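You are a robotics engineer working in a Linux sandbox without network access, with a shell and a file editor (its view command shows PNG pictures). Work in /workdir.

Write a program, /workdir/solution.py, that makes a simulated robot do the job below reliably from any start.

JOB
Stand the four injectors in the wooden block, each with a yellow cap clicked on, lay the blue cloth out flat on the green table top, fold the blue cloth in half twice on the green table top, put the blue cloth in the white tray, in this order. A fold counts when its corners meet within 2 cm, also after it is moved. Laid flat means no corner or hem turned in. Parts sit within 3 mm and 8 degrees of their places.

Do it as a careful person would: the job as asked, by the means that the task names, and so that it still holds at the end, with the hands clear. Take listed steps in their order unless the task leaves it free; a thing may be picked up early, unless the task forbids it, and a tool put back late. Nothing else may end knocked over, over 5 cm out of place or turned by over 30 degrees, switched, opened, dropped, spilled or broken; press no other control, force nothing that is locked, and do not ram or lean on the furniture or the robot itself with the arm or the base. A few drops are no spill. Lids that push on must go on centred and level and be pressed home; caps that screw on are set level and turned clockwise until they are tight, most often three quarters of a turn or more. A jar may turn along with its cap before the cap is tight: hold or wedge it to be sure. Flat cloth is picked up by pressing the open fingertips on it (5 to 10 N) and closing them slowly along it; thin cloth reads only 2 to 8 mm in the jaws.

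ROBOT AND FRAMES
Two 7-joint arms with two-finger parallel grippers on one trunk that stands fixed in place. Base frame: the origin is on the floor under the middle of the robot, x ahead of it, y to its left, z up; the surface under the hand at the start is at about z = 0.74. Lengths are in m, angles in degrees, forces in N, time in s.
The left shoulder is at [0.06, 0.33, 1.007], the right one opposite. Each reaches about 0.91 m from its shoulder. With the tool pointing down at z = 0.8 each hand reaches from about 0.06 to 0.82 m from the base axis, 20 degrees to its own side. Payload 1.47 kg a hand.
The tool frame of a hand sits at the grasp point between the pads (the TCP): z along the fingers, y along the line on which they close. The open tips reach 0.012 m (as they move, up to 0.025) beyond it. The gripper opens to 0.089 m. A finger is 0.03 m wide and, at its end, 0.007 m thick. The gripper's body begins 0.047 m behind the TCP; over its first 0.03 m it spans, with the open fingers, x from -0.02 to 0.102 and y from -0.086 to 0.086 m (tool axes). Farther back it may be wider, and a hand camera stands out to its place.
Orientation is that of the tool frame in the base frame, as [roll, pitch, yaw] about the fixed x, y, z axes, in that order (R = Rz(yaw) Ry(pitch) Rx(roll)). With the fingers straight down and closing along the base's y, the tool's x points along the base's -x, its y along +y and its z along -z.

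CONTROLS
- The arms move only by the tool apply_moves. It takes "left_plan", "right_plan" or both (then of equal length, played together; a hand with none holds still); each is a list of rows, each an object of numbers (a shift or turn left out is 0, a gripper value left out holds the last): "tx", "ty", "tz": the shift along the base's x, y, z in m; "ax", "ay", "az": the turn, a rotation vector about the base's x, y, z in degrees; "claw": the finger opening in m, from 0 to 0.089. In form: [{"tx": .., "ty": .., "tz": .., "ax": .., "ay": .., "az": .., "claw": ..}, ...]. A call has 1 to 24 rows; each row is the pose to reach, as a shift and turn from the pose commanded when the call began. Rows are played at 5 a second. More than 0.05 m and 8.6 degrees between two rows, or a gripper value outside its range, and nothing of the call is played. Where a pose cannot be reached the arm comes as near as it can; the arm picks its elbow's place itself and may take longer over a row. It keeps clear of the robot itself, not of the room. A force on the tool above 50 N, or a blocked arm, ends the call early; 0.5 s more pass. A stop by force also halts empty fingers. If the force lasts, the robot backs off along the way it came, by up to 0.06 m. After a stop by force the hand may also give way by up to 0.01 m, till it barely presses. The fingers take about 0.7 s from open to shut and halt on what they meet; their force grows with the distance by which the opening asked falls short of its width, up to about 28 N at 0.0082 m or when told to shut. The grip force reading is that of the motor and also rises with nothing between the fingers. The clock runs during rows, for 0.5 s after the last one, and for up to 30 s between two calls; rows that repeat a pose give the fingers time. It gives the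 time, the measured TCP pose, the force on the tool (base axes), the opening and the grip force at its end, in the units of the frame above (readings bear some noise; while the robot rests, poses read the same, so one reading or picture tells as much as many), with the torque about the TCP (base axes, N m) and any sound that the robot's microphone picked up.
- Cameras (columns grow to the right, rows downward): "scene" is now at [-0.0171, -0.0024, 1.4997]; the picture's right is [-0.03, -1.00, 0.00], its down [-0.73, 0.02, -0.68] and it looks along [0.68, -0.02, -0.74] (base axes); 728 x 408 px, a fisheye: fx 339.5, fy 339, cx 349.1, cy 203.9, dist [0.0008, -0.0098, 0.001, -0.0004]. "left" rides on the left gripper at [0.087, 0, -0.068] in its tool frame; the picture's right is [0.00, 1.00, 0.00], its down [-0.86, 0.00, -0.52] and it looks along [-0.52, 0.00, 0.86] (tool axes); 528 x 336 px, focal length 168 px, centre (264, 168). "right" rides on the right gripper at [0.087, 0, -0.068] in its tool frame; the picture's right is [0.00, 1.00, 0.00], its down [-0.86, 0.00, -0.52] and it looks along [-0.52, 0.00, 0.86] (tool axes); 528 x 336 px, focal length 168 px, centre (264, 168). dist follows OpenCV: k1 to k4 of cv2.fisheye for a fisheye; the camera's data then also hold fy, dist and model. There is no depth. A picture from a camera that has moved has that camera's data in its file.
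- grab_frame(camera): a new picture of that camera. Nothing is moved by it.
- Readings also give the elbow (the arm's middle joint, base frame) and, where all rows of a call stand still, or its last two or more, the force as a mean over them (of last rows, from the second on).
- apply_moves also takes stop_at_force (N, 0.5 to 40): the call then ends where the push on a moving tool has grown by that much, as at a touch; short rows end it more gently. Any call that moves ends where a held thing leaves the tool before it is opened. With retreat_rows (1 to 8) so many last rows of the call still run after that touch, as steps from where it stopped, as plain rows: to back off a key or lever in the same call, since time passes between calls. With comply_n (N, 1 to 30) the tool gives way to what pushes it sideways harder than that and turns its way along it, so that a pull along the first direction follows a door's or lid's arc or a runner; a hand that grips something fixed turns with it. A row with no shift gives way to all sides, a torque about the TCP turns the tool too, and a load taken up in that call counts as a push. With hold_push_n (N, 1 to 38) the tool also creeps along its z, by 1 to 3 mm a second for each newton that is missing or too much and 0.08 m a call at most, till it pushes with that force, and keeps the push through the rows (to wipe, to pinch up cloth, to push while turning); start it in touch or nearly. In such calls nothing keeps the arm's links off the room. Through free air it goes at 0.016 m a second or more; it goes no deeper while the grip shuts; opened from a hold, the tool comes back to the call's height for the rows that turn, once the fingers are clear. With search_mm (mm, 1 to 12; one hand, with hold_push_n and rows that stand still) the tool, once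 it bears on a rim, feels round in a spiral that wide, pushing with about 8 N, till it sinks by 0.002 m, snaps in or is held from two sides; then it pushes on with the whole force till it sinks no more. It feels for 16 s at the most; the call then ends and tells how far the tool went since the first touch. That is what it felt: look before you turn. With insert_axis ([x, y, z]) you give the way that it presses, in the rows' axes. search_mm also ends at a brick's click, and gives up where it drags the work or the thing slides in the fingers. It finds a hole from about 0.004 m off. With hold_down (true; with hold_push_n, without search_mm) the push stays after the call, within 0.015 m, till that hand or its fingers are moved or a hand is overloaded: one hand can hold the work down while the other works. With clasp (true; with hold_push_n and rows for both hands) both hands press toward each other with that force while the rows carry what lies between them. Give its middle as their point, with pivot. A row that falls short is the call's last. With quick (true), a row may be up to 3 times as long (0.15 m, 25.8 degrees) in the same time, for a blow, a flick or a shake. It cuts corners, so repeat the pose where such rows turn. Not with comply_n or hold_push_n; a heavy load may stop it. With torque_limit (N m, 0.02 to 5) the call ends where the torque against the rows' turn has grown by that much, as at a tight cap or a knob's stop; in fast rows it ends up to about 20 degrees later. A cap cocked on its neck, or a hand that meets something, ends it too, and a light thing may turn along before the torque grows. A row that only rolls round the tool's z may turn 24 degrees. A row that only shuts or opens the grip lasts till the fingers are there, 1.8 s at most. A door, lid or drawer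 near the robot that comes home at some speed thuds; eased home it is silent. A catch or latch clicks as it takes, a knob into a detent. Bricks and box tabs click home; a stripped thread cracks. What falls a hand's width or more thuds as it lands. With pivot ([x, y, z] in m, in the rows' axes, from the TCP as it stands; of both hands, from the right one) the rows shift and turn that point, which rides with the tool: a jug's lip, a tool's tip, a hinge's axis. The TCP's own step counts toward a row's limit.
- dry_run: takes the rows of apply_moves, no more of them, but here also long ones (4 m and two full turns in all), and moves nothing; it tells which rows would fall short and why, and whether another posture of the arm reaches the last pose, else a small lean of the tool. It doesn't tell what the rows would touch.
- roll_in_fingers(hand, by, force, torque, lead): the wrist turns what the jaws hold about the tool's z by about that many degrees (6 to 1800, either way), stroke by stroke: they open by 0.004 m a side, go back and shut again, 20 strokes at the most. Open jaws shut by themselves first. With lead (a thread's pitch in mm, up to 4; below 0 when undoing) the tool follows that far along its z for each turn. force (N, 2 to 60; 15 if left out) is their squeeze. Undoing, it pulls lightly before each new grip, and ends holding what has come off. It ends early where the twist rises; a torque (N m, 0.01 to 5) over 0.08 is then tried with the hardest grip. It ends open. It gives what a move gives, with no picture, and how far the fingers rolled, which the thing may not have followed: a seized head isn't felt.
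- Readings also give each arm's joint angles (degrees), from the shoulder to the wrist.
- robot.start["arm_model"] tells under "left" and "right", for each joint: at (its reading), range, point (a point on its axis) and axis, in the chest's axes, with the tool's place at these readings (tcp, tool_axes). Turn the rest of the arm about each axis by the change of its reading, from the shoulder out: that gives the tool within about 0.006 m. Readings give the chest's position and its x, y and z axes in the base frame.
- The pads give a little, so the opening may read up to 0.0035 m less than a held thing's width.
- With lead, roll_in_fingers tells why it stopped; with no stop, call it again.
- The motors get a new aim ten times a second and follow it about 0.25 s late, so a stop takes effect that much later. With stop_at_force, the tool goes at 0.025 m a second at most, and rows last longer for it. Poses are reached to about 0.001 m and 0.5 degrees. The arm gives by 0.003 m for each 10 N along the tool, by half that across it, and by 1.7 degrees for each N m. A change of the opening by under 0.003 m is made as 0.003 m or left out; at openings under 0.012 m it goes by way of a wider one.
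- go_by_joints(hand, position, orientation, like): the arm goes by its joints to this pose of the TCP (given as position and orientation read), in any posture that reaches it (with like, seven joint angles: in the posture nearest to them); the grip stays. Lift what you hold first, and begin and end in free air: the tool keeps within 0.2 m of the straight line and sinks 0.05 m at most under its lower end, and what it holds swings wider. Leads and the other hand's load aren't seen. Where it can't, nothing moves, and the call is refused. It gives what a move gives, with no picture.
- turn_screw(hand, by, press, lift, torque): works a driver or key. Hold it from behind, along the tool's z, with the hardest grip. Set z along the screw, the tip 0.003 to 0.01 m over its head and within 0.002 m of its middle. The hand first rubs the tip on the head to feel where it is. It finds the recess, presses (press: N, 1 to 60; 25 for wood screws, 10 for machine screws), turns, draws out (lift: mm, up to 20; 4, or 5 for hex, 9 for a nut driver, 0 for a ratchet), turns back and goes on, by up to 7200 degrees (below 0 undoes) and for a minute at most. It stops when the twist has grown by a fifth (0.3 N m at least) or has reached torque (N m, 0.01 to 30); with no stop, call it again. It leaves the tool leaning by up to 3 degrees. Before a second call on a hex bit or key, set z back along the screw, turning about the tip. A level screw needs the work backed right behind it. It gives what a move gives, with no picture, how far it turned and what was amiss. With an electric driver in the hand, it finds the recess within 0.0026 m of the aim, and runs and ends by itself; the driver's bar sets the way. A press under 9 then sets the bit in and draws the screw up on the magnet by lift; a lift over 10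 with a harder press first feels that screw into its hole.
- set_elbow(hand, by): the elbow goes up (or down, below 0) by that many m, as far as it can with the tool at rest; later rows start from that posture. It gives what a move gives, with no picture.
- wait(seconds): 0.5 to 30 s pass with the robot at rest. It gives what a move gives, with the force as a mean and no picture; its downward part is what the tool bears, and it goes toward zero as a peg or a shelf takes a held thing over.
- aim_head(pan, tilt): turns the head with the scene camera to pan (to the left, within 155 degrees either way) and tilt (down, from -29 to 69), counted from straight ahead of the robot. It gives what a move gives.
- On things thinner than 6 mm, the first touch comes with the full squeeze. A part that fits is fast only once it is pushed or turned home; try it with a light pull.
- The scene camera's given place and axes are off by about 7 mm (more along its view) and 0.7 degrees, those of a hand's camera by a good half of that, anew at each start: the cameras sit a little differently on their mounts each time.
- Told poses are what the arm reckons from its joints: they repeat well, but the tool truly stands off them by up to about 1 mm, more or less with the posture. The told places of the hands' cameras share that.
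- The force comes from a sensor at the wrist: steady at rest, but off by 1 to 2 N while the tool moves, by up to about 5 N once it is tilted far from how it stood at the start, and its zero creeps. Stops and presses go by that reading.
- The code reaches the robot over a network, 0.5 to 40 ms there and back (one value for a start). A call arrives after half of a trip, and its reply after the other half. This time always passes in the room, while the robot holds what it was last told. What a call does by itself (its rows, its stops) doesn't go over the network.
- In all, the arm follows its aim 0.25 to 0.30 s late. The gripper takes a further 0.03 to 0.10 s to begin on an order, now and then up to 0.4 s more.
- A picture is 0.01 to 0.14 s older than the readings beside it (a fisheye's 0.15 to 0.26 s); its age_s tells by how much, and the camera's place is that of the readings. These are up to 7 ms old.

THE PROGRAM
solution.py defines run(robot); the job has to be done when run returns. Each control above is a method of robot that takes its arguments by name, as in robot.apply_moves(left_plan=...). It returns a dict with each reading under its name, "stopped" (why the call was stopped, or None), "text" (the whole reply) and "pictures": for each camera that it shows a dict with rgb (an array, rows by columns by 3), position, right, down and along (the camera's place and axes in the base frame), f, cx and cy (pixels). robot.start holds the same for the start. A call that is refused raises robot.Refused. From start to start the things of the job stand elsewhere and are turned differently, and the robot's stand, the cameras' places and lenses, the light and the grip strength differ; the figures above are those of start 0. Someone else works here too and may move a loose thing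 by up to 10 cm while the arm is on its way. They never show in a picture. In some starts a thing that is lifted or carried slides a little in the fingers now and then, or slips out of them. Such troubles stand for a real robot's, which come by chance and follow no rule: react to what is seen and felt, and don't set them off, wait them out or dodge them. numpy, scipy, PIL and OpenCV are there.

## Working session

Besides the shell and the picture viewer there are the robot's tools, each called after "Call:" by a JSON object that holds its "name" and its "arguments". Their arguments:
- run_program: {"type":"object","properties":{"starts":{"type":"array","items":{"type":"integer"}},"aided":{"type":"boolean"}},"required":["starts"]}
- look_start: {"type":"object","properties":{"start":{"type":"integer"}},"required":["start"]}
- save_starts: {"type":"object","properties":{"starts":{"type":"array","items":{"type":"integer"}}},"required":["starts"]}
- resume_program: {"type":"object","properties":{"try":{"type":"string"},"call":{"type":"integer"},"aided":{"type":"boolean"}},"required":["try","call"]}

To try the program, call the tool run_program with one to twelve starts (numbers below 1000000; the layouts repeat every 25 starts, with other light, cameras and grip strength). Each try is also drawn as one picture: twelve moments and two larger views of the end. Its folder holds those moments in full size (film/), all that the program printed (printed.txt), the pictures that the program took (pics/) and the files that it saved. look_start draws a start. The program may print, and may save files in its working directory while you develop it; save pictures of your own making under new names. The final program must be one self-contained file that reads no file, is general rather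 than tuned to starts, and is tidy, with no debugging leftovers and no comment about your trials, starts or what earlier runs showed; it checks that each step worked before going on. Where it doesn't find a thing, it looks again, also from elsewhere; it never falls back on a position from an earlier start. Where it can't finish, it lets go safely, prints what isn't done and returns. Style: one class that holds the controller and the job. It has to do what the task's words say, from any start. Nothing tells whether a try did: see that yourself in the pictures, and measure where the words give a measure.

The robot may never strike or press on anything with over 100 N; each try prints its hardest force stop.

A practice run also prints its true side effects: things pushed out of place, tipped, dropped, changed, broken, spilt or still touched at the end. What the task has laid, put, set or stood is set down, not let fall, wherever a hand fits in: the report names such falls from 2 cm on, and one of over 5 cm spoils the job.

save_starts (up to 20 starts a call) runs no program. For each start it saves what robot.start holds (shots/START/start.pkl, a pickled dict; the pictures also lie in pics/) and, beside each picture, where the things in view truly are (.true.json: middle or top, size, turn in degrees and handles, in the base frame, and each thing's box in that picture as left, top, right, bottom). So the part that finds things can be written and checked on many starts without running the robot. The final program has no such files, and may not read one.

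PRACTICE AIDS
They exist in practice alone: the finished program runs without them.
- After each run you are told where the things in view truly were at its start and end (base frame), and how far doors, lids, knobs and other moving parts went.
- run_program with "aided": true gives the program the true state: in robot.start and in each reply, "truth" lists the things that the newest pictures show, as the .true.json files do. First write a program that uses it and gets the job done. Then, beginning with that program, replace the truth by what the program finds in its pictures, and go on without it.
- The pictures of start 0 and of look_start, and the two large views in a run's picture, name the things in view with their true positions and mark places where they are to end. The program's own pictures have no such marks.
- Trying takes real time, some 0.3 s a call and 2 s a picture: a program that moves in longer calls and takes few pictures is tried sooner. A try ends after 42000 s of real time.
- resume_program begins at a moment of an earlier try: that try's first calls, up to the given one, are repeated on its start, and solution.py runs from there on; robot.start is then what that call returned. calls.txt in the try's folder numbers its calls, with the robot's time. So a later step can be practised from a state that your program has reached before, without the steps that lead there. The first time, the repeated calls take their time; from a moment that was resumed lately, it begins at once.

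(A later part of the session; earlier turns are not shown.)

```bash
cd /workdir && cat dev/14_cloth.py dev/06_cloth.py
```

```text
    # ------------------------------------------------------------------ handling the cloth

    def choose_spot(self):
        """The roomiest place near the table's front edge for the cloth to lie flat."""
        scene, board = self.scene, self.scene.boxes["board"]
        grid = level_grid(at(board.top + [0.1, -0.4, 0], scene.table + 0.008), (0.3, 0.4), 0.005)
        views = [self.watch("right", at(board.top + [0.08, side, 0], scene.table + 0.36), grid[20:-20:20, 20:-20:20].reshape(-1, 3), attitude(0, -15))
                 for side in (-0.55, -0.4)]
        taken = ndimage.binary_dilation(evidence(views, "gaudy", grid)[0] > 0.45) & (inside_by(scene.edges, grid) > 0.02)
        taken |= np.min([box_distance(box, grid) for box in scene.boxes.values()], axis=0) < 0.003
        room = ndimage.distance_transform_cdt(~taken, metric="chessboard") * 0.005 - CLOTH / 2
        brink = np.abs(inside_by(scene.edges, grid) - CLOTH / 2 - 0.022)
        score = np.minimum(room, 0.04) - 2 * brink - 0.05 * np.abs(grid[..., 1] - board.top[1] + 0.35)
        self.taken = grid[taken]
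        self.spot = at(grid[np.unravel_index(np.argmax(score), score.shape)], scene.table)
        if DEBUG: print('spot', self.spot - board.top, room.flat[np.argmax(score)])

    def see_cloth(self, hand="right", near=None, sides=(0.06, -0.06), height=0.37, whole=True):
        """Look at the cloth from above, and from other places if it is not all in view."""
        near, cloth = self.spot if near is None else near, None
        for shift in ((0, 0), (0, -0.25), (0.15, 0), (0, 0.15)):
            middle = at((near if cloth is None else cloth.middle) + at(shift, 0) * (cloth is None), self.scene.table)
            targets = middle + lattice((-0.17, 0, 0.17), (-0.22, 0, 0.22), [0])
            views = [self.watch(hand, middle + [0, side, height], targets, attitude(0, -15)) for side in sides]
            cloth = find_cloth(views, self.scene)
            if cloth is not None and (not whole or cloth.whole and apart(cloth.middle, middle) < 0.2):
                break
        if cloth is None:
            raise Trouble("the blue cloth is not to be seen on the table")
        cloth.views = views
        return cloth

    def awkwardness(self, hand, poses, opening):
        """The arm's worst strain at some poses, and much more where the hand lacks room there."""
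        points = placed(gripper_points(opening), poses)
        fingers = gripper_points(opening)[:, 2] > -0.02
        points[:, fingers, 2] = np.maximum(points[:, fingers, 2], self.scene.table + 0.009)
        gap = clearance(obstacles(self.scene), points).min()
        return max(0.9, *(strain(self.posture(hand, *pose)) for pose in poses)) + 500 * max(0.01 - gap, 0)

    def pinch_pose(self, hand, spot, yaw, opening, pitches=range(-32, 25, 8)):
        """How awkward it is to have both open fingertips just above the table at a spot, and the best pose for it."""
        options = []
        for pitch in pitches:
            axes = attitude(yaw, pitch)
            place = at(spot, self.scene.table + 0.006 + 0.012 * abs(axes[2, 0])) - axes[:, 2] * tip_reach(opening)
            options.append((self.awkwardness(hand, [(place, axes), (place + UP * 0.07, axes)], opening) + abs(pitch) / 40, (place, axes)))
        return min(options, key=lambda option: option[0])

    def part_arms(self):
        """Take both hands out to their sides, whichever of them is in the other's way."""
        for hand in ("right", "left", "right"):
            self.park(hand)

    def come_down(self, poses, opening):
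        """Bring the hands to poses just above the cloth, from their own sides if they meet closely; tell whether they got there."""
        spare = max(0.16 - np.ptp([place[1] for place, _ in poses.values()]), 0) / 2 * (len(poses) - 1)
        order = sorted(poses, key=lambda hand: apart(self.position(hand), self.spot))
        for hands in (order, order[::-1]):
            if all(self.travel(hand, self.leaning(hand, poses[hand][0] + [0, SIDE[hand] * spare, 0.07], poses[hand][1]), opening) for hand in hands):
                self.follow({hand: [(place + UP * 0.04, axes)] * bool(spare) + [(place, axes)] for hand, (place, axes) in poses.items()}, step=0.02)
                if all(np.linalg.norm(self.position(hand) - poses[hand][0]) < 0.012 for hand in poses):
                    return True
            self.part_arms()
        return False

    def gather(self, hands, force):
        """Press the open fingertips down, and close them slowly along what they rest on."""
        self.call("apply_moves", **{hand + "_plan": [{}] * 3 for hand in hands}, hold_push_n=force)
        for _ in range(4):
            openings = [*np.arange(min(map(self.width, hands)) - 0.007, 0.0125, -0.007), 0, 0, 0, 0]
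            rows = [{"claw": float(width), "tx": 0.0002 * (-1) ** index} for index, width in enumerate(openings)]
            if not self.call("apply_moves", **{hand + "_plan": rows for hand in hands}, hold_push_n=force)["stopped"]:
                break

    def pinch(self, spots, opening=0.046, force=9, tries=3, thickest=0.0095):
        """Press the open fingertips on the cloth and close them along it; spots gives each hand its place and yaw."""
        hands = list(spots)
        for wider, aside in ((0, 0), (0.007, 0.003), (0.014, -0.003))[:tries]:
            options = {hand: self.pinch_pose(hand, spot + heading(yaw + 90) * aside, yaw, opening + wider, *pitches)
                       for hand, (spot, yaw, *pitches) in spots.items() if hand in hands}
            if max(cost for cost, _ in options.values()) > 4 or not self.come_down({hand: options[hand][1] for hand in hands}, opening + wider):
                return False
            self.gather(hands, force)
            self.follow({hand: [self.position(hand) + UP * 0.012] for hand in hands}, step=0.01)
            if DEBUG: print('  #%d pinch' % self.n, {hand: ((self.tips(hand) - self.spot).round(3), round(spots[hand][1]), self.width(hand)) for hand in hands})
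            hands = [hand for hand in hands if not 0.0015 < self.width(hand) < thickest]
            if not hands:
                return True
            self.let_go(*hands)
        return False

    def tips(self, hand):
        """Where the shut fingertips are."""
        return self.position(hand) + TIP * self.axes(hand)[:, 2]

    def has_cloth(self, *hands):
        return all(0.0008 < self.width(hand) < 0.02 for hand in hands)

    def pinch_tip(self, hand, tip, inward, goal, depth=0.031):
        """The spot for a ridge along the middle of a tip, with the yaw from which its heading turns best to the goal."""
        spot, turn = tip + inward * depth, wrap(goal - bearing(inward))
        azimuth = self.azimuth(hand, spot)
        turn += azimuth - self.azimuth(hand, self.spot)
        self.facing[hand] = min((0, 180), key=lambda flip: max(abs(wrap(bearing(inward) + flip - azimuth) + part * turn) for part in (0, 1)))
        return {hand: (spot, bearing(inward) + self.facing[hand])}

    def carry(self, paths, headings, step=0.03, roll=0.0, slant=0.0):
        """Lead the fingertips through their points, the held cloth turned to these headings as far as the wrists allow."""
        poses = {}
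        for hand, path in paths.items():
            axes, azimuth = self.axes(hand), self.azimuth(hand, self.position(hand))
            yaw = azimuth + wrap(bearing(axes[:, 0] + np.cross(axes[:, 1], -UP)) - azimuth)
            yaw += wrap(headings[hand] + self.facing[hand] - yaw)
            yaws = [np.clip(yaw, *(self.azimuth(hand, point) + np.array([-155, 155]))) for point in path]
            poses[hand] = [self.leaning(hand, point, trailing(yaw, roll, slant), TIP) for point, yaw in zip(path, yaws)]
        self.follow(poses, step=step)
        return self.has_cloth(*paths)

    def lift(self, hands, by):
        self.follow({hand: [self.leaning(hand, self.tips(hand) + by, self.axes(hand), TIP)] for hand in hands}, step=0.02)

    def let_go(self, *hands, opening=0.03):
        self.grip(hands, opening)
        backs = {hand: self.position(hand) - self.axes(hand)[:, 2] * 0.045 for hand in hands}
        self.follow({hand: [back, back + UP * 0.05] for hand, back in backs.items()}, step=0.02)

    def release(self):
        """Bring the cloth down well within the table, if a hand still has it, and let go."""
        hands = [hand for hand in HANDS if self.has_cloth(hand)]
        for hand in set(HANDS) - set(hands):
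            self.park(hand)
        if hands and max(self.tips(hand)[2] for hand in hands) > self.scene.table + 0.03:
            middle = np.mean([self.tips(hand) for hand in hands], axis=0)
            ways = at(self.spot + [0.03, -0.03, 0], middle[2]) - middle, self.spot + [0.03, -0.03, 0.025] - middle
            self.follow({hand: [self.position(hand) + way for way in ways] for hand in hands}, step=0.03)
        if hands:
            self.let_go(*hands)
        if "left" in hands:
            self.park("left")

    def tighten(self, most):
        """Draw the hands apart until the cloth between them is taut; give half their distance."""
        way = unit(self.position("left") - self.position("right"))
        self.call("wait", seconds=0.5)
        rest = (self.force("right") - self.force("left")) @ way / 2
        while True:
            half = np.linalg.norm(self.tips("left") - self.tips("right")) / 2
            pull = (self.force("right") - self.force("left")) @ way / 2 - rest
            if DEBUG: print('   taut %.4f %.2f' % (half, pull), self.width("left"), self.width("right"))
            if pull > 0.8 or half > most or not self.has_cloth(*HANDS):
                return half
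            if not self.follow({hand: [self.position(hand) + way * SIDE[hand] * 0.003] for hand in HANDS}):
                return half

    def clear_until(self, start, end):
        """The farthest point on the way from start to end that leaves room for the fingers."""
        points = start + np.linspace(0, 1, 41)[:, None] * (end - start)
        room = np.minimum(np.linalg.norm(points[:, None, :2] - self.taken[:, :2], axis=2).min(axis=1) - 0.03, inside_by(self.scene.edges, points) - 0.012)
        blocked = np.flatnonzero(room < min(room[0], 0))
        return points[blocked[0] - 1] if len(blocked) else end

    def stroke_poses(self, hand, start, end, way, lean):
        """The poses with the shut fingertips just above the ends of a stroke, broadside to a direction and leaning that way."""
        options = []
        for shorter, side, tilt in product((0, 0.02, 0.04, 0.06), (90, -90), (lean, lean - 15, lean - 30)):
            axes = spin(np.cross(UP, [max(way[0], 0), way[1], 0]) * np.radians(tilt)) @ attitude(bearing(way) + side)
            poses = [self.leaning(hand, at(spot, self.scene.table + 0.009), axes, TIP) for spot in (start - way * shorter, end)]
            twist = abs(wrap(bearing(way) + side - self.azimuth(hand, start)))
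            options.append((self.awkwardness(hand, poses, 0.0) + 40 * shorter + (lean - tilt) / 40 + twist / 400, poses))
        return min(options, key=lambda option: option[0])[1]

    def sweep(self, paths, force=7):
        """Press the shut fingertips on the cloth at the first poses of their paths, and draw them along the others."""
        if not self.come_down({hand: path[0] for hand, path in paths.items()}, 0.0):
            return
        self.call("apply_moves", **{hand + "_plan": [{}] * 3 for hand in paths}, hold_push_n=force)
        self.follow({hand: [(place + UP * (self.position(hand) - path[0][0]), axes) for place, axes in path[1:]] for hand, path in paths.items()},
                    step=0.015, hold_push_n=force, stop_at_force=18)
        if DEBUG: print('  #%d drag' % self.n, *[(hand[0], ((paths[hand][0][0] - self.spot)[:2] * 1000).round(), ((self.tips(hand) - self.spot) * 1000).round(), self.force(hand).round()) for hand in paths], self.state["stopped"] or '')
        self.lift(paths, UP * 0.07)

    def drag(self, strokes):
        """Draw the cloth along in straight strokes; strokes gives each hand its start and end."""
        middle, paths = np.mean([start for start, _ in strokes.values()], axis=0), {}
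        for hand, (start, end) in strokes.items():
            way, lean = (start - middle, 12) if len(strokes) > 1 else (end - start, 0)
            paths[hand] = self.stroke_poses(hand, start, self.clear_until(start, end), unit(at(way, 0)), lean)
        self.sweep(paths)

    def rim_spot(self, cloth, way):
        """A place on the table just within the cloth's rim, as far out in a direction as there is one."""
        outline = cloth.outline[inside_by(self.scene.edges, cloth.outline) > 0]
        offsets = outline - cloth.middle
        rim = outline[np.argmax(offsets @ way - 0.3 * np.abs(offsets @ np.cross(UP, way)))]
        return rim + inward_from(cloth, rim) * 0.02

    def fetch(self, cloth):
        """Drag the cloth by its rim across its spot."""
        way = unit(at(self.spot + [0.04, 0, 0] - cloth.middle, 0))
        self.drag({"right": (self.rim_spot(cloth, heading(bearing(way) + 20)), self.spot + [0.04, 0, 0] + way * 0.09)})

    def pull_out(self, cloth, direction, other=None):
        """Draw two places of the cloth's rim, opposite ones if no other is named, toward where they belong when it lies flat."""
        ways = dict(zip(HANDS, (heading(direction), heading(direction + 180 if other is None else other))))
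        self.drag({hand: (self.rim_spot(cloth, way), self.spot + way * (CLOTH / 2 - 0.012) / np.abs(way).max()) for hand, way in ways.items()})

    def take_edge(self, cloth, edge):
        """Pinch the two corners at the ends of an edge."""
        spots = {}
        for hand, tip in zip(HANDS, edge):
            spots.update(self.pinch_tip(hand, tip, inward_from(cloth, tip), -SIDE[hand] * 135))
        return self.pinch(spots)

    def carry_edge(self, middles, half, turn=0.0):
        """Lead the middle of the edge that the hands hold through these points, turned so far from lying across."""
        return self.carry({hand: [middle + heading(turn + 90) * SIDE[hand] * half for middle in middles] for hand in HANDS},
                          {hand: turn - SIDE[hand] * 135 for hand in HANDS})

    def lay_flat(self):
        """Let the cloth hang from two corners in front of the table, and draw it on over the edge, which combs it out."""
        left, right = map(self.tips, HANDS)
        half, turn = min(apart(left, right) / 2 - 0.005, 0.118), wrap(bearing(left - right) - 90)
        middle, brink = at((left + right) / 2, self.spot[2]), self.spot - [inside_by(self.scene.edges, self.spot), 0, 0]
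        self.lift(HANDS, UP * 0.04)
        for part in (0.0, 0.33, 0.67, 1.0):
            if not self.carry_edge([middle + (self.spot - middle) * part + UP * (0.15 + 0.18 * part)], half, turn * (1 - part)):
                return False
        half = self.tighten(0.15)
        path = [(-0.035, 0.33), (-0.035, 0.14), (0.04, 0.07), (0.14, 0.03), (0.25, 0.012)]
        return self.carry_edge([brink + [x, 0, z] for x, z in path] + [self.spot + [0.135, 0, 0.005]], half)

    def shake_out(self, cloth):
        """Let the cloth hang from one corner, so that its folds fall open, and draw it on to the table again."""
        tip = min(cloth.corners, key=lambda corner: corner[0] + corner[1])
        if self.pinch(self.pinch_tip("right", tip, inward_from(cloth, tip), 90), 0.04, 5):
            path = [(0, -0.08, 0.2), (0, 0.08, 0.46), (0, 0.08, 0.4), (0.02, -0.05, 0.15), (0.03, -0.2, 0.02)]
            self.carry({"right": [self.spot + point for point in path]}, {"right": 90})

    def turn_cloth(self, cloth, way):
        """Turn the cloth on the table by a quarter, to the left (1) or to the right (-1)."""
        paths = {}
        for hand in HANDS:
            paths[hand] = [self.leaning(hand, at(middle + heading(90 + turn) * SIDE[hand] * 0.15, self.scene.table + 0.009),
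                                        attitude(self.azimuth(hand, self.spot) + turn), TIP)
                           for middle, turn in zip(np.linspace(cloth.middle, self.spot, 7), np.linspace(-45, 45, 7) * way)]
        self.sweep(paths)

    def wipe_hem(self, cloth):
        """Slide the cloth's near side out over the table's edge and back, which turns out a hem that lies under it."""
        starts = cloth.middle + (edge_of(cloth, -1) - cloth.middle) * [0.55, 0.7, 0]
        self.drag({hand: (start, start - [0.1, 0, 0]) for hand, start in zip(HANDS, starts)})
        self.release()
        self.pull_out(self.see_cloth(), 45, -45)

    def spread_cloth(self, folded):
        """Pull the cloth out, comb it over the table's edge, wipe out its hems and square it up, until it lies flat at its spot."""
        squares, pulls, combs, wipes, diagonal, way = 0, 0, 0, 0, 0, 0
        targets = self.spot + np.array([heading(angle) for angle in (-135, -45, 45, 135)]) * CLOTH / np.sqrt(2)
        for step in range(80):
            cloth = self.see_cloth()
            misses = np.linalg.norm(cloth.corners - targets, axis=1)
            edge = next((edge for edge in whole_edges(cloth) if abs(edge.turn) < 105), None)
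            if DEBUG: print('  flat %.4f' % unflatness(cloth), (misses * 1000).round(), edge and (round(edge.cost, 1), round(edge.turn)))
            if unflatness(cloth) < 0.0055 + 0.001 * squares + 0.0005 * combs and misses.max() < 0.025:
                return cloth
            if apart(cloth.middle, self.spot) > 0.14:
                self.fetch(cloth)
            elif folded or pulls > 7:
                self.shake_out(cloth)
                folded, pulls = False, 0
            elif cloth.share > (0.8 if squares < 2 else 0.92) and misses.max() < 0.08 and squares < 4:
                diagonal = 1 - diagonal if squares else np.argmax(misses[:2] + misses[2:])
                self.pull_out(cloth, 45 + 90 * diagonal)
                squares += 1
            elif combs and not pulls and wipes < 4 and cloth.share > 0.75 and unflatness(cloth) < 0.05:
                way = way or np.sign(np.argmax(np.linalg.norm(cloth.corners - cloth.frame, axis=1)) - 1.5)
                self.turn_cloth(cloth, way)
                self.release()
                self.wipe_hem(self.see_cloth())
                squares, wipes = 1, wipes + 1
            elif edge and (pulls >= 4 or cloth.share > 0.7) and edge.cost < 2.2 + 0.1 * pulls ** 2 and self.take_edge(cloth, edge.ends):
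                self.lay_flat()
                squares, pulls, combs, wipes, way = 0, 0, combs + 1, 0, 0
            else:
                self.release()
                self.pull_out(cloth, (25, 160, 70, 115)[step % 4])
                pulls += 1
            self.release()
        raise Trouble("the blue cloth does not come to lie flat")

# ---------------------------------------------------------------------- the cloth's outline

def find_cloth(views, scene, beyond=0.015):
    """The patch of the table that all views show blue: its points, outline and share of the whole cloth."""
    step = 0.002
    grid = level_grid(at(scene.boxes["board"].top + [0.15, -0.38, 0], scene.table + 0.003), (0.4, 0.56), step)
    shown, count = np.ones(grid.shape[:2]), np.zeros(grid.shape[:2])
    for view in views:
        pixels = project(view, grid)
        seen = sample(view.free, pixels) > 0.99
        shown, count = np.where(seen, np.minimum(shown, sample(view.maps["cloth"], pixels)), shown), count + seen
    mask = (shown > 0.5) & (count > 0) & (inside_by(scene.edges, grid) > -beyond) & (box_distance(scene.boxes["basket"], grid) > 0.03)
    labels, _ = ndimage.label(ndimage.binary_opening(mask))
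    sizes = np.bincount(labels.ravel())[1:]
    if not len(sizes) or sizes.max() * step ** 2 < 0.04 * CLOTH ** 2:
        return None
    mask = ndimage.binary_fill_holes(labels == 1 + np.argmax(sizes))
    columns, rows = max(cv2.findContours(mask.astype(np.uint8), cv2.RETR_EXTERNAL, cv2.CHAIN_APPROX_NONE)[0], key=len)[:, 0].T
    cloth = Record(points=grid[mask], outline=grid[rows, columns], share=mask.sum() * (step / CLOTH) ** 2,
                   whole=count[ndimage.binary_dilation(mask, iterations=2)].min() > 0)
    cloth.middle = cloth.points.mean(axis=0)
    box = cv2.boxPoints(cv2.minAreaRect(cloth.outline[:, :2].astype(np.float32)))
    cloth.frame = np.array(sorted((at(corner, grid[0, 0, 2]) for corner in box), key=lambda corner: bearing(corner - cloth.middle)))
    sides = [unit(b - a) for a, b in zip(cloth.frame, np.roll(cloth.frame, -1, axis=0))]
    cloth.corners = np.array([cloth.outline[np.argmax(cloth.outline @ (before - after))] for before, after in zip(np.roll(sides, 1, axis=0), sides)])
    return cloth


def inward_from(cloth, tip, reach=0.06):
    """The direction from a tip of the outline into the cloth."""
    return unit(cloth.points[np.linalg.norm(cloth.points - tip, axis=1) < reach].mean(axis=0) - tip)


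def edge_of(cloth, way):
    """The two far (1) or near (-1) corners, the left one first."""
    corners = cloth.corners[np.argsort(-way * cloth.corners[:, 0])[:2]]
    return corners[np.argsort(-corners[:, 1])]


def right_end(cloth):
    """The near corner of a strip's right end, and the heading of that end."""
    near, far = (cloth.outline[np.argmax(cloth.outline @ heading(angle))] for angle in (-135, -50))
    return near, bearing(far - near)


def sharp_tips(cloth):
    """The tips of the outline, clockwise, each with the angle that the cloth fills around it."""
    outline = cloth.outline[::2]
    distances = np.linalg.norm(outline[:, None, :2] - cloth.points[::3, :2], axis=2)
    area = 3 * cloth.share * CLOTH ** 2 / len(cloth.points)
    angles = np.mean([(distances < reach).sum(axis=1) * area / (np.pi * reach ** 2) * 360 for reach in (0.025, 0.05)], axis=0)
    near = np.linalg.norm(outline[:, None] - outline, axis=2) < 0.03
    tips = [(outline[index], angles[index]) for index in range(len(outline))
            if angles[index] < 145 and index == np.argmin(np.where(near[index], angles, 360))]
    return sorted(tips, key=lambda tip: -bearing(tip[0] - cloth.middle))


def whole_edges(cloth):
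    """Pairs of tips that may be the ends of one side, each with a cost; the left end first, as seen from the cloth."""
    edges = []
    for (left, left_angle), (right, right_angle) in permutations(sharp_tips(cloth), 2):
        outward = np.cross(UP, unit(right - left))
        beyond = ((cloth.points - left) @ outward > 0.01).mean()
        cost = abs(apart(left, right) - CLOTH) / 0.02 + (abs(left_angle - 100) + abs(right_angle - 100)) / 20 + beyond / 0.04
        edges.append(Record(ends=(left, right), turn=bearing(outward), cost=cost))
    return sorted(edges, key=lambda edge: edge.cost)


def unflatness(cloth):
    """How far the outline falls short of the whole square: at its corners, in its size, or on average along two sides."""
    sizes = np.linalg.norm(cloth.frame[:2] - cloth.frame[1:3], axis=1)
    missing = sizes.prod() - cloth.share * CLOTH ** 2
    return max(np.linalg.norm(cloth.corners - cloth.frame, axis=1).max(), CLOTH + 0.003 - sizes.min(), missing / (2 * CLOTH))


def misfold(cloth, size):
    """How far the sides of the outline differ from those of a cloth folded to this depth and width."""
    sides = [np.linalg.norm(corners - np.roll(corners, -1, axis=0), axis=1).reshape(2, 2) for corners in (cloth.corners, cloth.frame)]
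    return np.abs(np.vstack(sides) - size - 0.003).max()
```

```bash
cd /workdir && cat dev/00_head.py dev/10_motion.py; cat dev/dbg.py dev/ecommon.py; cat fo.sh f2.sh cl.sh
```

```text
"""Stand four capped injectors in the block, then spread, fold and put away the blue cloth."""
from functools import lru_cache
from itertools import combinations, permutations, product
from types import SimpleNamespace as Record

import cv2
import numpy as np
from scipy import ndimage
from scipy.optimize import least_squares, minimize
from scipy.spatial.transform import Rotation

HANDS = ("left", "right")
OTHER = {"left": "right", "right": "left"}
SIDE = {"left": 1.0, "right": -1.0}
UP = np.array([0.0, 0.0, 1.0])
DOWN = np.diag([1.0, -1.0, -1.0])
OPEN = 0.089
TIP = 0.025
CLOTH = 0.31
ROOMY, TIGHT = 0.0028, 0.001
CAMERA_AT = np.array([0.087, 0.0, -0.068])
CAMERA_AXES = np.array([[0.0, 1.0, 0.0], [-0.8557, 0.0, -0.5175], [-0.5175, 0.0, 0.8557]]).T
TABLE_COLOUR = np.array([86, 110, 90], np.float32)


class Trouble(Exception):
    """A step could not be done."""


# ---------------------------------------------------------------------- geometry

def unit(v):
    v = np.asarray(v, float)
    return v / max(np.linalg.norm(v), 1e-12)


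def apart(a, b):
    """The level distance between two places."""
    return float(np.hypot(a[0] - b[0], a[1] - b[1]))


def heading(degrees):
    return np.array([np.cos(np.radians(degrees)), np.sin(np.radians(degrees)), 0.0])


def bearing(v):
    return float(np.degrees(np.arctan2(v[1], v[0])))


def wrap(degrees, period=360.0):
    return (degrees + period / 2) % period - period / 2


def at(xy, z):
    return np.array([xy[0], xy[1], z], float)


def spin(vector):
    """The rotation matrix of a rotation vector in radians."""
    return cv2.Rodrigues(np.asarray(vector, float))[0]


def attitude(yaw, pitch=0.0, roll=0.0):
    """Tool axes, counted from fingers down and camera ahead; a pitch below 0 points the fingers ahead."""
    return Rotation.from_euler("ZYX", [yaw, pitch, roll], degrees=True).as_matrix() @ DOWN


def trailing(yaw, roll, slant=0.0):
    """Tool axes rolled to let a cloth trail from the fingers, which slant toward the camera within the cloth's plane."""
    return Rotation.from_euler("ZXY", [yaw, roll, -slant], degrees=True).as_matrix() @ DOWN


def tip_reach(opening):
    """How far the fingertips stand beyond the TCP at this opening."""
    return -0.030 + np.sqrt(0.055 ** 2 - (opening / 2 - 0.009) ** 2)


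def arm_chain(model, joints):
    """The tool's place and axes in the chest's frame, the Jacobian and the joints' places, at these joint angles."""
    turn, shift, points, axes = np.eye(3), np.zeros(3), [], []
    for point, axis, change in zip(model.point, model.axis, np.radians(joints - model.at)):
        points.append(turn @ point + shift)
        axes.append(turn @ axis)
        turn = turn @ spin(axis * change)
        shift = points[-1] - turn @ point
    place = turn @ model.tcp + shift
    return place, turn @ model.tool_axes.T, np.hstack([np.cross(axes, place - points), axes]).T, points


def strain(joints):
    """0 for a posture at ease, 1 and more near a joint's end, full stretch or the straight wrist."""
    if joints is None:
        return np.inf
    return max(0.0, (-joints[1] - 30) / 35, (joints[3] - 130) / 30, (75 - joints[3]) / 35,
               (abs(joints[4]) - 60) / 60, (50 - joints[5]) / 30, (joints[5] - 125) / 30,
               (abs(joints[6]) - 125) / 40)


def within_reach(joints):
    return joints is not None and 58 < joints[3] < 164


class Job:
    """The controller of the two arms, and the job that they do."""

    def __init__(self, robot):
        self.robot = robot
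        self.state = robot.start
        self.models = {hand: Record(**{key: np.array(value, float) for key, value in robot.start["arm_model"][hand].items()})
                       for hand in HANDS}
        self.chest = np.array(robot.start["chest position"], float)
        self.mounts = {hand: np.zeros(6) for hand in HANDS}
        self.gains = {hand: np.ones(3, np.float32) for hand in HANDS}
        self.scene = Record(table=0.74, boxes={}, things=[], heaps=[], edges=None, area=None)
        self.heard = ""
        self.least_room = ROOMY
        self.failed = []
        self.doubted = []
        self.slid = {}
        self.clicked = set()
        self.spot = None
        self.facing = {}
        self.tries = 0

    # ------------------------------------------------------------------ readings

    def call(self, name, **arguments):
        reply = getattr(self.robot, name)(**arguments)
        if "left_position" in reply:
            self.state = reply
        self.heard += "".join(line for line in reply["text"].splitlines() if line.startswith("heard"))
        return reply

    def position(self, hand):
        return np.array(self.state[hand + "_position"], float)

    def axes(self, hand):
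        return Rotation.from_euler("xyz", self.state[hand + "_orientation"], degrees=True).as_matrix()

    def joints(self, hand):
        return np.array(self.state[hand + "_joint angles"], float)

    def width(self, hand):
        return self.state[hand + "_gripper_width"]

    def force(self, hand):
        return np.array(self.state[hand + "_force"], float)

    # ------------------------------------------------------------------ postures

    def azimuth(self, hand, place):
        """The direction from the hand's shoulder to a place."""
        return bearing(np.asarray(place) - self.chest - self.models[hand].point[0])

    def posture(self, hand, place, axes, near=None):
        """The joint angles of the plain elbow-up posture for a pose, or None; near is a posture to go on from."""
        if near is None:
            swing = self.azimuth(hand, place - 0.2 * axes[:, 2])
            twist = wrap(bearing(axes[:, 0] + np.cross(axes[:, 1], -UP)) - swing)
            joints = np.array([-SIDE[hand] * swing, 0.0, 0.0, 110.0, 0.0, 70.0, SIDE[hand] * twist])
        else:
            joints = np.array(near, float)
        moving = [0, 1, 3, 4, 5, 6]
        for _ in range(30):
            reached, turned, jacobian, _ = arm_chain(self.models[hand], joints)
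            miss = np.r_[place - self.chest - reached, cv2.Rodrigues(axes @ turned.T)[0][:, 0]]
            if np.abs(miss).max() < 0.001:
                if near is None:
                    joints[6] = wrap(joints[6])
                return joints
            part = jacobian[:, moving]
            change = np.degrees(np.linalg.solve(part.T @ part + 1e-4 * np.eye(6), part.T @ miss))
            joints[moving] += change * min(1.0, 20.0 / np.abs(change).max())
        return None

    def path_strain(self, hand, poses):
        """The worst strain of the arm along a path of poses."""
        joints, worst = None, 0.0
        for place, axes in self.between(poses, 0.06, 20.0):
            joints = self.posture(hand, place, axes, joints)
            if joints is not None and place is poses[0][0] and apart(place, self.position(hand)) < 0.002:
                joints[6] = self.joints(hand)[6] + wrap(joints[6] - self.joints(hand)[6])
            worst = max(worst, strain(joints))
            if worst > 2:
                break
        return worst

    def arm_gap(self, postures):
        """The least distance between the middle lines of the two forearms and wrists."""
        lines = [arm_chain(self.models[hand], joints)[3][3:] for hand, joints in postures.items()]
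        first, second = (np.linspace(line[:-1], line[1:], 12).reshape(-1, 3) for line in lines)
        return np.linalg.norm(first[:, None] - second, axis=2).min()

    def leaning(self, hand, place, axes, beyond=0.0):
        """The pose with the TCP, or a point beyond it, at a place, leaning out or in only as much as the reach demands."""
        across = heading(self.azimuth(hand, place) - 90)
        for lean in range(0, 76, 4) if apart(place, self.chest + self.models[hand].point[0]) > 0.4 else range(0, -62, -4):
            turned = spin(across * np.radians(lean)) @ axes
            if within_reach(self.posture(hand, place - beyond * turned[:, 2], turned)):
                break
        return place - beyond * turned[:, 2], turned

    # ------------------------------------------------------------------ moving

    @staticmethod
    def steps(start, end, step, turn):
        angle = Rotation.from_matrix(end[1] @ start[1].T).magnitude()
        return max(int(np.ceil(max(np.linalg.norm(end[0] - start[0]) / step, np.degrees(angle) / turn) - 1e-6)), 1)

    @staticmethod
    def leg(start, end, count):
        vector = Rotation.from_matrix(end[1] @ start[1].T).as_rotvec()
        return [(start[0] + (end[0] - start[0]) * part, spin(vector * part) @ start[1])
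                for part in np.arange(1, count + 1) / count]

    def between(self, poses, step, turn):
        """The poses along a path, no farther apart than a step and a turn."""
        return poses[:1] + [pose for start, end in zip(poses, poses[1:])
                            for pose in self.leg(start, end, self.steps(start, end, step, turn))]

    def pose(self, hand):
        return self.position(hand), self.axes(hand)

    def follow(self, paths, step=0.04, claws=None, **options):
        """Lead the hands together through their waypoints, each a pose or a place; tell whether they got there."""
        while True:
            ends, tracks = {hand: self.pose(hand) for hand in paths}, {hand: [] for hand in paths}
            for points in zip(*paths.values()):
                starts = ends
                ends = {hand: (np.asarray(point[0], float), point[1]) if isinstance(point, tuple)
                        else (np.asarray(point, float), starts[hand][1]) for hand, point in zip(paths, points)}
                count = max(self.steps(starts[hand], ends[hand], step, 7.5) for hand in paths)
                for hand in paths:
                    tracks[hand] += self.leg(starts[hand], ends[hand], count)
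            plans = {}
            for hand, track in tracks.items():
                place, axes = self.pose(hand)
                rows = [dict(zip(("tx", "ty", "tz", "ax", "ay", "az"), map(float, np.r_[
                    goal - place, Rotation.from_matrix(turned @ axes.T).as_rotvec(degrees=True)]))) for goal, turned in track[:22]]
                if claws and hand in claws:
                    rows = [dict(row, claw=float(claws[hand])) for row in rows]
                plans[hand + "_plan"] = rows + rows[-1:] * (2 if len(track) <= 22 else 0)
            if self.call("apply_moves", **plans, **options)["stopped"]:
                return False
            missed = max(np.linalg.norm(self.position(hand) - track[:22][-1][0]) for hand, track in tracks.items())
            paths = {hand: track[22:] for hand, track in tracks.items()}
            if missed > 0.04 or not any(paths.values()):
                return missed < 0.005

    def move(self, hand, place, axes=None, claw=None, **options):
        goal = (place, self.axes(hand) if axes is None else axes)
        return self.follow({hand: [goal]}, claws=None if claw is None else {hand: claw}, **options)

    def shift(self, hand, by, **options):
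        return self.move(hand, self.position(hand) + by, **options)

    def grip(self, hands, opening):
        hands = [hands] if isinstance(hands, str) else hands
        self.call("apply_moves", **{hand + "_plan": [{"claw": float(opening)}] for hand in hands})

    def swing(self, hand, place, axes):
        """Go by the joints, through free air, to a pose in the plain posture."""
        joints = self.posture(hand, np.asarray(place, float), axes)
        if joints is None:
            raise Trouble(f"the {hand} hand cannot reach where it has to go")
        self.call("go_by_joints", hand=hand, position=[float(v) for v in place], like=[float(v) for v in joints],
                  orientation=[float(v) for v in Rotation.from_matrix(axes).as_euler("xyz", degrees=True)])

    def raise_elbow(self, hand):
        """The elbow sags outward as the arm works, which costs reach; put it back on top."""
        if abs(np.prod(np.sin(np.radians(self.joints(hand)[1:3])))) > 0.35:
            self.call("set_elbow", hand=hand, by=0.3)

    def route(self, room, body, poses, low):
        """A path raised to pass over all that lies below it: on one level, or low, with the lie of the land."""
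        steps = self.between(poses, 0.012, 7.0)
        places, heights = np.array([place for place, _ in steps]), np.zeros(len(steps))
        ends = places[[0, -1], 2]
        points = placed(body, [(at(place, 0), axes) for place, axes in steps])
        for level in np.arange(ends.min() + 0.25, ends.min() - 0.001, -0.01):
            unknown = heights == 0
            if unknown.any():
                heights[unknown] = np.where(clearance(room, points[unknown] + UP * level) < 0.012, level + 0.01, 0)
        heights = ndimage.maximum_filter1d(np.maximum(heights, ends.min()), 3)
        if not low:
            return [(at(place, max(place[2], heights.max())), axes) for place, axes in poses]
        heights[[0, -1]] = np.maximum(heights[[0, -1]], ends)
        order = np.arange(len(steps))
        heights = (heights - 0.012 * np.abs(order[:, None] - order)).max(axis=1)
        return [(at(place, height), axes) for (place, axes), height in zip(steps, heights)]

    def travel(self, hand, goal, opening=None, held=None):
        """Take a hand to a pose by a way that is clear and easy on the arm; what it holds goes low and slowly."""
        start, room = self.pose(hand), obstacles(self.scene, *([held.thing] if held else []))
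        widths = np.linspace(self.width(hand), self.width(hand) if opening is None else opening, 3)
        body = np.vstack([gripper_points(width) for width in set(widths.round(3))] + ([held.skin] if held else []))
        middle, options = (start[0] + goal[0]) / 2, []
        for twist in (None, 0, 60, -60, 110, -110):
            midway = [] if twist is None else [self.leaning(hand, middle, attitude(self.azimuth(hand, middle) + twist))]
            way = self.route(room, body, [start, *midway, goal], held)
            options.append((self.path_strain(hand, [start, *way, goal]), way))
            if options[-1][0] < 1.05:
                break
        worst, way = min(options, key=lambda option: option[0])
        tight = clearance(room, placed(body, [start, goal])) < 0.012
        if tight[0]:
            self.move(hand, *way[0], step=0.015, stop_at_force=15)
        self.raise_elbow(hand)
        high = max(goal[0][2], self.scene.table + 0.24)
        if worst > 0.2 + max(1.4, *(strain(self.posture(hand, *end)) for end in (start, goal))):
            self.move(hand, *self.leaning(hand, at(start[0], max(start[0][2], high)), start[1]))
            self.swing(hand, *self.leaning(hand, at(goal[0], high), goal[1]))
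            way = way[-1:]
        way = way if held else [pose for pose in way for _ in range(2)]
        arrived = self.follow({hand: way + ([] if tight[1] else [goal])}, step=0.018 if held else 0.04,
                              claws=None if opening is None else {hand: opening})
        self.raise_elbow(hand)
        return self.move(hand, *goal, step=0.015, stop_at_force=8) if arrived and tight[1] else arrived
import time, pickle, builtins, os
np.set_printoptions(precision=4,suppress=True,linewidth=200,legacy='1.25')
_log=open('log.txt','w')
def print(*a,**k): builtins.print(*a,file=_log,flush=True,**k)
START=int(os.getcwd().split('start')[-1]) if 'start' in os.getcwd() else 0
DEBUG=1
class Dbg(Job):
    truth=None; n=0; limit=900; dumps=0
    def call(s,name,**k):
        s.n+=1
        if s.n>s.limit: raise RuntimeError('call limit')
        o=Job.call(s,name,**k)
        if o.get('truth'):
            s.truth=o['truth']
            for t in s.truth: s.seen[t['name'],tuple(t.get('centre',()))]=t
        if o.get('stopped') and not k.get('stop_at_force'): print('  #%d STOP'%s.n,name,o['stopped'])
        for line in o['text'].split('\n'):
            if line.strip() and line!='taken' and not line.startswith(('stopped in','left_','right_','clock','chest','head pan','left joints','right joints','truth','stops so far','hardest press')): print('  #%d TEXT'%s.n,line[:300])
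        return o
    def follow(s,paths,**k):
        ok=Job.follow(s,paths,**k)
        if not ok and not s.state.get('stopped') and max(np.linalg.norm(s.position(h)-(p[-1][0] if isinstance(p[-1],tuple) else p[-1])) for h,p in paths.items())>0.012:
            for h in paths: print('  #%d SHORT'%s.n,h,paths[h][-1][0],s.position(h),s.joints(h))
        return ok
    def true(s,n): return [t for t in (s.truth or s.robot.start.get('truth') or []) if t['name']==n]
    def survey(s):
        Job.survey(s); sc=s.scene; b=sc.boxes['board'].top
        T=[t for t in s.seen.values()] if s.truth else []
        I=lambda v:'(%s)'%','.join('%d'%round(x) for x in v)
        out=[]
        for t in sc.things:
            if t.seat[0]=='loose':
                e=''
                c=[x for x in T if t.kind in x['name'] and 'board' not in x['name']]
                if c:
                    x=min(c,key=lambda x:np.linalg.norm(t.place-x['centre'])); d=np.linalg.norm(t.place-x['centre'])
                    if 0.03>d>0.0045: e+='!err%d'%(d*1000)
                    if abs(np.degrees(np.arccos(np.clip(t.axis[2],-1,1)))-x['tilt'])>12 and d<0.03: e+='!tilt%d'%x['tilt']
                out.append(t.kind[0]+I((t.place-b)*1000)+('^' if t.axis[2]>.9 else 'v' if t.axis[2]<-.9 else '%d'%bearing(t.axis))+e)
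        print('#%d S%d blk%s%.0f'%(s.n,len(sc.views),I((sc.boxes['block'].top-b)[:2]*1000),sc.boxes['block'].yaw),''.join(t.kind[0]+t.seat[0][0]+str(t.seat[1]) for t in sc.things if t.seat[0]!='loose'),*out)
        if s.dumps<getattr(s,'maxdumps',0) or len(sc.things)!=8 and s.dumps<3:
            s.dumps+=1; pickle.dump(dict(pics=[v.picture for v in sc.views],mount=s.mounts['left'],gain=s.gains['left'],truth=T,boxes=sc.boxes,edges=sc.edges,area=sc.area,heaps=sc.heaps,things=sc.things),open('survey%d.pkl'%s.n,'wb'))
        s.seen={}; s.save()
    def save(s):
        sc=Record(**{k:v for k,v in vars(s.scene).items() if k!='views'})
        pickle.dump(dict({k:v for k,v in vars(s).items() if k not in ('robot','state','scene','seen','truth','n','limit','cloth')},scene=sc),open('st%d.pkl'%s.n,'wb'))
    def load(s,f): vars(s).update(pickle.load(open('/workdir/runs/'+f+'.pkl','rb')))
    def take(s,p):
        A=lambda m:'(%d,%d,%d)'%tuple(Rotation.from_matrix(m@DOWN).as_euler('ZYX',degrees=True).round()); I=lambda v:'(%s)'%','.join('%d'%round(x*1000) for x in v); b=s.scene.boxes['board'].top
        print('  #%d TAKE'%s.n,p.thing.kind[0]+I(p.thing.place-b),'c%.1f'%p.cost,A(p.axes),'->',A(p.axes_there),I(p.goal.place-b),'E'*p.hold.endwise,I([p.hold.along,p.hold.local[0],p.hold.opening]))
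        return Job.take(s,p)
    seen={}
    def pic(s,c): return s.call('grab_frame',camera=c)['pictures'][c]
    def see_cloth(s,*a,**k):
        c=Job.see_cloth(s,*a,**k); t=s.true('blue cloth'); I=lambda v:'(%s)'%','.join('%d'%round(x*1000) for x in v)
        print('#%d %.0fs CLOTH %.3f'%(s.n,s.state['clock'],c.share),*([t[0]['lies_open'],t[0]['top_z']]+[I(k-s.spot) for k in t[0]['own_corners']] if t else []))
        g=level_grid(s.spot,(0.25,0.3),0.002); im=from_above(c.views[-1],g)[0].clip(0,255).astype(np.uint8).copy(); P=lambda p:tuple(int(x) for x in ((np.array(p)-g[0,0])[1::-1]/0.002).round())
        for k,a in sharp_tips(c): cv2.circle(im,P(k),2,(255,255,0) if a<120 else (0,0,0),1)
        for k in (t[0]['own_corners'] if t else []): cv2.circle(im,P(k),1,(255,0,0),-1)
        cv2.imwrite('c%04d.png'%s.n,im[::-1,::-1,::-1]); s.outline=c.outline; s.save()
        return c
    def cl(s,tag='',cam='scene'):
        s.pic(cam)
        for c in s.true('blue cloth'):
            print('#%d %.0f %s'%(s.n,s.state['clock'],tag),*['(%s)'%','.join('%d'%round(x*1000) for x in k-s.spot) for k in c['own_corners']],'w',s.width('left'),s.width('right'))
            return np.array(c['own_corners'])
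def spread(k): return max(np.linalg.norm(a-b) for a in k for b in k)
def polar(j,tag,out,hand='right'):
    j.pic(hand); K=np.array(j.true('blue cloth')[0]['own_corners']); R=K-K.mean(0)
    print('#%d %s S%.0f lat'%(j.n,tag,spread(K)*1000),*(R@np.cross(UP,out)*1000).round().astype(int),'rad',*(R@out*1000).round().astype(int),'z',*((K[:,2]-.74)*1000).round().astype(int),'at',*((K.mean(0)-j.spot)[:2]*1000).round().astype(int)); return K
def closeup(j,tip,out,hand='right',name=None):
    v=j.watch(hand,at(tip,tip[2]+0.12),tip+lattice((-.04,.04),(-.04,.04),[0]),attitude(bearing(-out),-15))
    g=tip+(level_grid(np.zeros(3),0.06,0.0005))@spin([0,0,np.radians(bearing(-out))]).T-out*0.02
    im=from_above(v,g)[0]; cv2.imwrite('k%04d.png'%j.n,np.clip(im*(130/np.percentile(im,70)),0,255).astype(np.uint8)[::-1,::-1,::-1])
#!/bin/bash
# one-line-per-stage summary of cloth runs
python3 - "$@" <<'PY'
import sys,re,glob,numpy as np
for d in sorted(glob.glob('/workdir/runs/'+sys.argv[1]+'*')):
    L=[re.sub(r'array|np.float64','',l.rstrip()) for l in open(d+'/log.txt')]; out=d.split('start')[-1]+':'; stage=0; on=0
    for i,l in enumerate(L):
        K=np.array([[int(x) for x in k] for k in re.findall(r'\((-?\d+),(-?\d+),(-?\d+)\)',l)]); nx=L[i+1] if i+1<len(L) else ''
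        if 'CLOTH' in l: on=1
        if not on: continue
        rel=lambda:' '.join('%d,%d'%tuple(k[:2]-K[0,:2]) for k in K[1:])
        if 'CLOTH' in l:
            w=l.split()
            if nx.startswith('  flat'): out+=' %.0f'%(float(w[3])*100)+('/%.0f'%(float(nx.split()[1])*1000) if float(nx.split()[1])<0.046 else '')
            elif nx.startswith('mis1'): out+='\n   F1 %s m%.0f'%(w[0],float(nx.split()[1])*1000)+(' %s %s'%((K[3]-K[0])[:2],(K[2]-K[1])[:2]) if len(K) else '')
            else: out+=' | %s %s %s'%(w[0],w[3],re.sub(r'(\.\d{3})\d+',r'\1',nx)[:44])+(' SP%.0f'%max(np.linalg.norm(a-b) for a in K for b in K) if len(K) else '')
        elif ' pinch ' in l: out+=' '+l.split()[0]+','.join(h[0]+str(round(float(x)*1e4)) for h,x in re.findall(r"'(left|right)': \(.*?, -?\d+, ([\d.]+)\)",l))
        elif ' drag ' in l: out+='.'
        elif l.startswith('  fold2'): out+=' '+' '.join(l.split()[1:4])
        elif l.startswith('  retake'): w=l.split(); out+='\n   R s%s t%s w%s'%(w[1],w[2],w[5])
        elif 'STOP' in l: out+=' LOST' if 'left the tool' in l else ' STOP['+l[-70:]+']'
        elif l.endswith('can: row 1') or 'TEXT elbow' in l: pass
        elif 'TEXT' in l: out+=' !'+('reach' if 'stretched' in l else 'meet' if 'other arm' in l else l.split('(')[-1][:50])
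        elif 'Error' in l or 'Trouble' in l or 'ot done' in l: out+=' '+l[:90]
    print(re.sub(r' +',' ',out).replace('[ ','['))
PY
#!/bin/bash
# fold-2 corners in layer order (bottom first), relative to their mean
python3 - "$@" <<'PY'
import sys,re,glob,numpy as np
for d in sorted(glob.glob('/workdir/runs/'+sys.argv[1]+'*')):
    L=[l.rstrip() for l in open(d+'/log.txt')]; order=None; turn=0;n=0
    for i,l in enumerate(L):
        K=np.array([[int(x) for x in k] for k in re.findall(r'\((-?\d+),(-?\d+),(-?\d+)\)',l)]); nx=L[i+1] if i+1<len(L) else ''
        if l.startswith('  fold2'): w=l.split(); turn=np.radians(float(w[3])); n+=1; out=d.split('start')[-1]+' try%d '%n+' '.join(w[1:4])
        if ' pinch ' in l and n: out+=' '+','.join(h[0]+str(round(float(x)*1e4)) for h,x in re.findall(r"'(left|right)': \(.*?, -?\d+, ([\d.]+)\)",l))
        if len(K)!=4: continue
        if nx.startswith('  flat'): order=[np.argmax(K[:,:2]@v) for v in ((-1,1),(1,1),(1,-1),(-1,-1))]; n=0
        elif 'hang2' in l or nx.startswith('mis2'):
            K=K[order]; R=(K-K.mean(0))[:,:2]@[[np.cos(turn),-np.sin(turn)],[np.sin(turn),np.cos(turn)]]; out+=' | '+l.split()[0]+' '+' '.join('%d,%d'%tuple(r[:2]) for r in R)+' z'+','.join(map(str,K[:,2]))+' S%.0f'%max(np.linalg.norm(a-b) for a in K for b in K)
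            if nx.startswith('mis2'): print(out)
PY
#!/bin/bash
# condensed cloth log
python3 - "$@" <<'PY'
import sys,re,glob
for d in sorted(glob.glob('/workdir/runs/'+sys.argv[1]+'*')):
    print('==',d.split('/')[-1]); lo,hi=(int(x) for x in (sys.argv[2:4] or (0,99999))); n=0; taut=[]
    for l in open(d+'/log.txt'):
        l=re.sub(r'array|np.float64','',l.rstrip()); l=re.sub(r' +',' ',l).replace('[ ','[').replace(' ]',']')
        l=re.sub(r'(\.\d{4})\d+',r'\1',l).replace('; the commanded pose is now the measured one','').replace('apply_moves stopped in ','').replace('the held thing left the tool','LOST')
        if l.startswith(('cal',' File',' ^',' ~')) or l.endswith('can: row 1') or l.startswith(' elbow') or '^^' in l or 'stops so far' in l: continue
        m=re.search(r'#(\d+)',l); n=int(m[1]) if m else n
        if l.startswith(' taut'): w=l.split(); taut.append('%d:%.1f'%(float(w[1])*1000,float(w[2]))); continue
        if taut and lo<=n<=hi: print(' taut',*(taut if len(taut)<5 else [taut[0],'..']+taut[-3:]))
        taut=[]
        if ' pinch ' in l: l=re.sub(r"[{}'():]|, 0\.\d+\]",'',l).replace('left','L').replace('right','R')
        if lo<=n<=hi: print(l[:170])
PY
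```

```bash
cd /workdir && cat dev/e27.py q.txt; ls runs | tail -8; for r in 045 046 047 048; do cat runs/$r*/log.txt | cut -c1-200 | head -12; ls runs/$r*/ | tr '\n' ' '; tail -2 runs/$r*/calls.txt | cut -c1-100; done
```

```text
FROM={126:176,125:311,127:239,132:232,139:219,133:304,138:326,129:320,135:314}
def run(robot):
    j=Dbg(robot); j.load('041_start%d/st%d'%(START,FROM[START])); j.scene.views=[]
    N=int(os.getcwd().split('/')[-1].split('_')[0]); v=eval(open('/workdir/q.txt').read()).get(N,{}); j.v=dict(dict(under=0.01,force=12,opening=0.068,aside=0),**v); print(v)
    try:
        c=j.see_cloth(); K=np.array(j.true('blue cloth')[0]['own_corners']); o=np.argsort(-K[:,1]); order=sorted(o[:2],key=lambda i:-K[i,2])+sorted(o[2:],key=lambda i:K[i,2])
        def cl(tag,cam):
            if tag=='tent': return
            j.pic(cam); K=np.array(j.true('blue cloth')[0]['own_corners'])[order]; d=j.tips(OTHER[cam])-j.tips(cam)
            if tag!='end': j.tn=bearing(d)
            R=(K-K.mean(0))@spin([0,0,np.radians(j.tn)])*1000
            print('>',tag,'S%.0f'%(spread(K)*1000),'x',*R[:,0].round().astype(int),'y',*R[:,1].round().astype(int),'z',*((K[:,2]-.74)*1000).round().astype(int),j.width('left'),j.width('right'))
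        j.cl=cl
        e=j.second_fold(c); cl('end','right'); j.save()
    except Exception:
        import traceback; print(traceback.format_exc())
{46:dict(opening=0.062),47:dict(opening=0.074),48:dict(force=6)}
041_start139
042_start126
043_start126
044_start126
045_start126
046_start126
047_start126
048_start126
{}
#6 386s CLOTH 0.535 0.49 0.754 (-99,-158,1) (-102,-157,6) (-101,157,11) (-102,156,5)
  fold2 right 18 -12 0 0.03 0.99
  #13 pinch {'right': (array([0.031, 0.001, 0.008]), 0, 0.0045), 'left': (array([-0.08 , -0.   ,  0.008]), -180, 0.0045)}
> hang2 S33 x 2 0 -1 -1 y 15 8 -6 -17 z 8 5 4 11 0.0045 0.0045
> end S13 x -4 0 1 3 y 6 -1 -4 -2 z 1 1 2 8 0.0219 0.0216
Traceback (most recent call last):
  File "solution.py", line 2103, in run
    e=j.second_fold(c); cl('end','right'); j.save()
                                           ~~~~~~^^
  File "solution.py", line 2059, in save
    pickle.dump(dict({k:v for k,v in vars(s).items() if k not in ('robot','state','scene','seen','truth','n','limit','cloth')},scene=sc),open('st%d.pkl'%s.n,'wb'))
c0006.png calls.txt film film.png log.txt pics printed.txt solution.py st20.pkl st6.pkl 195 420.4 s apply_moves
196 420.5 s grab_frame
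{'opening': 0.062}
#6 386s CLOTH 0.534 0.49 0.754 (-99,-158,1) (-102,-157,6) (-101,157,11) (-102,156,5)
  fold2 right 18 -12 0 0.03 0.99
  #13 pinch {'right': (array([ 0.032, -0.   ,  0.008]), 1, 0.0051), 'left': (array([-0.079, -0.001,  0.007]), -179, 0.0048)}
> hang2 S39 x 4 1 -1 -4 y 22 4 -10 -16 z 8 4 5 14 0.0048 0.0051
> end S12 x -3 1 1 1 y 6 -2 -4 -1 z 1 1 5 9 0.0219 0.0225
Traceback (most recent call last):
  File "solution.py", line 2103, in run
    e=j.second_fold(c); cl('end','right'); j.save()
                                           ~~~~~~^^
  File "solution.py", line 2059, in save
    pickle.dump(dict({k:v for k,v in vars(s).items() if k not in ('robot','state','scene','seen','truth','n','limit','cloth')},scene=sc),open('st%d.pkl'%s.n,'wb'))
c0006.png calls.txt film film.png log.txt pics printed.txt solution.py st20.pkl st6.pkl 195 425.3 s apply_moves
196 425.3 s grab_frame
{'opening': 0.074}
#6 386s CLOTH 0.535 0.49 0.754 (-99,-158,1) (-102,-157,6) (-101,157,11) (-102,156,5)
  fold2 right 18 -12 0 0.03 0.99
  #13 pinch {'right': (array([ 0.031, -0.   ,  0.008]), 1, 0.0051), 'left': (array([-0.079, -0.002,  0.007]), -179, 0.0051)}
> hang2 S36 x 3 0 -3 0 y 16 8 -5 -19 z 8 5 5 11 0.0051 0.0051
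> end S11 x -3 2 -1 1 y 6 -2 -3 -1 z 1 1 2 8 0.0225 0.0219
Traceback (most recent call last):
  File "solution.py", line 2103, in run
    e=j.second_fold(c); cl('end','right'); j.save()
                                           ~~~~~~^^
  File "solution.py", line 2059, in save
    pickle.dump(dict({k:v for k,v in vars(s).items() if k not in ('robot','state','scene','seen','truth','n','limit','cloth')},scene=sc),open('st%d.pkl'%s.n,'wb'))
c0006.png calls.txt film film.png log.txt pics printed.txt solution.py st20.pkl st6.pkl 195 422.9 s apply_moves
196 422.9 s grab_frame
{'force': 6}
#6 386s CLOTH 0.534 0.49 0.754 (-99,-158,1) (-102,-157,6) (-101,157,11) (-102,156,5)
  fold2 right 18 -12 0 0.03 0.99
  #13 pinch {'right': (array([0.033, 0.   , 0.012]), 1, 0.0045), 'left': (array([-0.079, -0.001,  0.012]), -179, 0.0048)}
> hang2 S32 x 2 0 -1 -1 y 15 8 -6 -17 z 8 5 5 13 0.0048 0.0045
> end S11 x -3 1 1 1 y 6 -1 -4 -1 z 1 1 3 8 0.0219 0.0216
Traceback (most recent call last):
  File "solution.py", line 2103, in run
    e=j.second_fold(c); cl('end','right'); j.save()
                                           ~~~~~~^^
  File "solution.py", line 2059, in save
    pickle.dump(dict({k:v for k,v in vars(s).items() if k not in ('robot','state','scene','seen','truth','n','limit','cloth')},scene=sc),open('st%d.pkl'%s.n,'wb'))
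c0006.png calls.txt film film.png log.txt pics printed.txt solution.py st20.pkl st6.pkl 195 419.9 s apply_moves
196 420.0 s grab_frame
```

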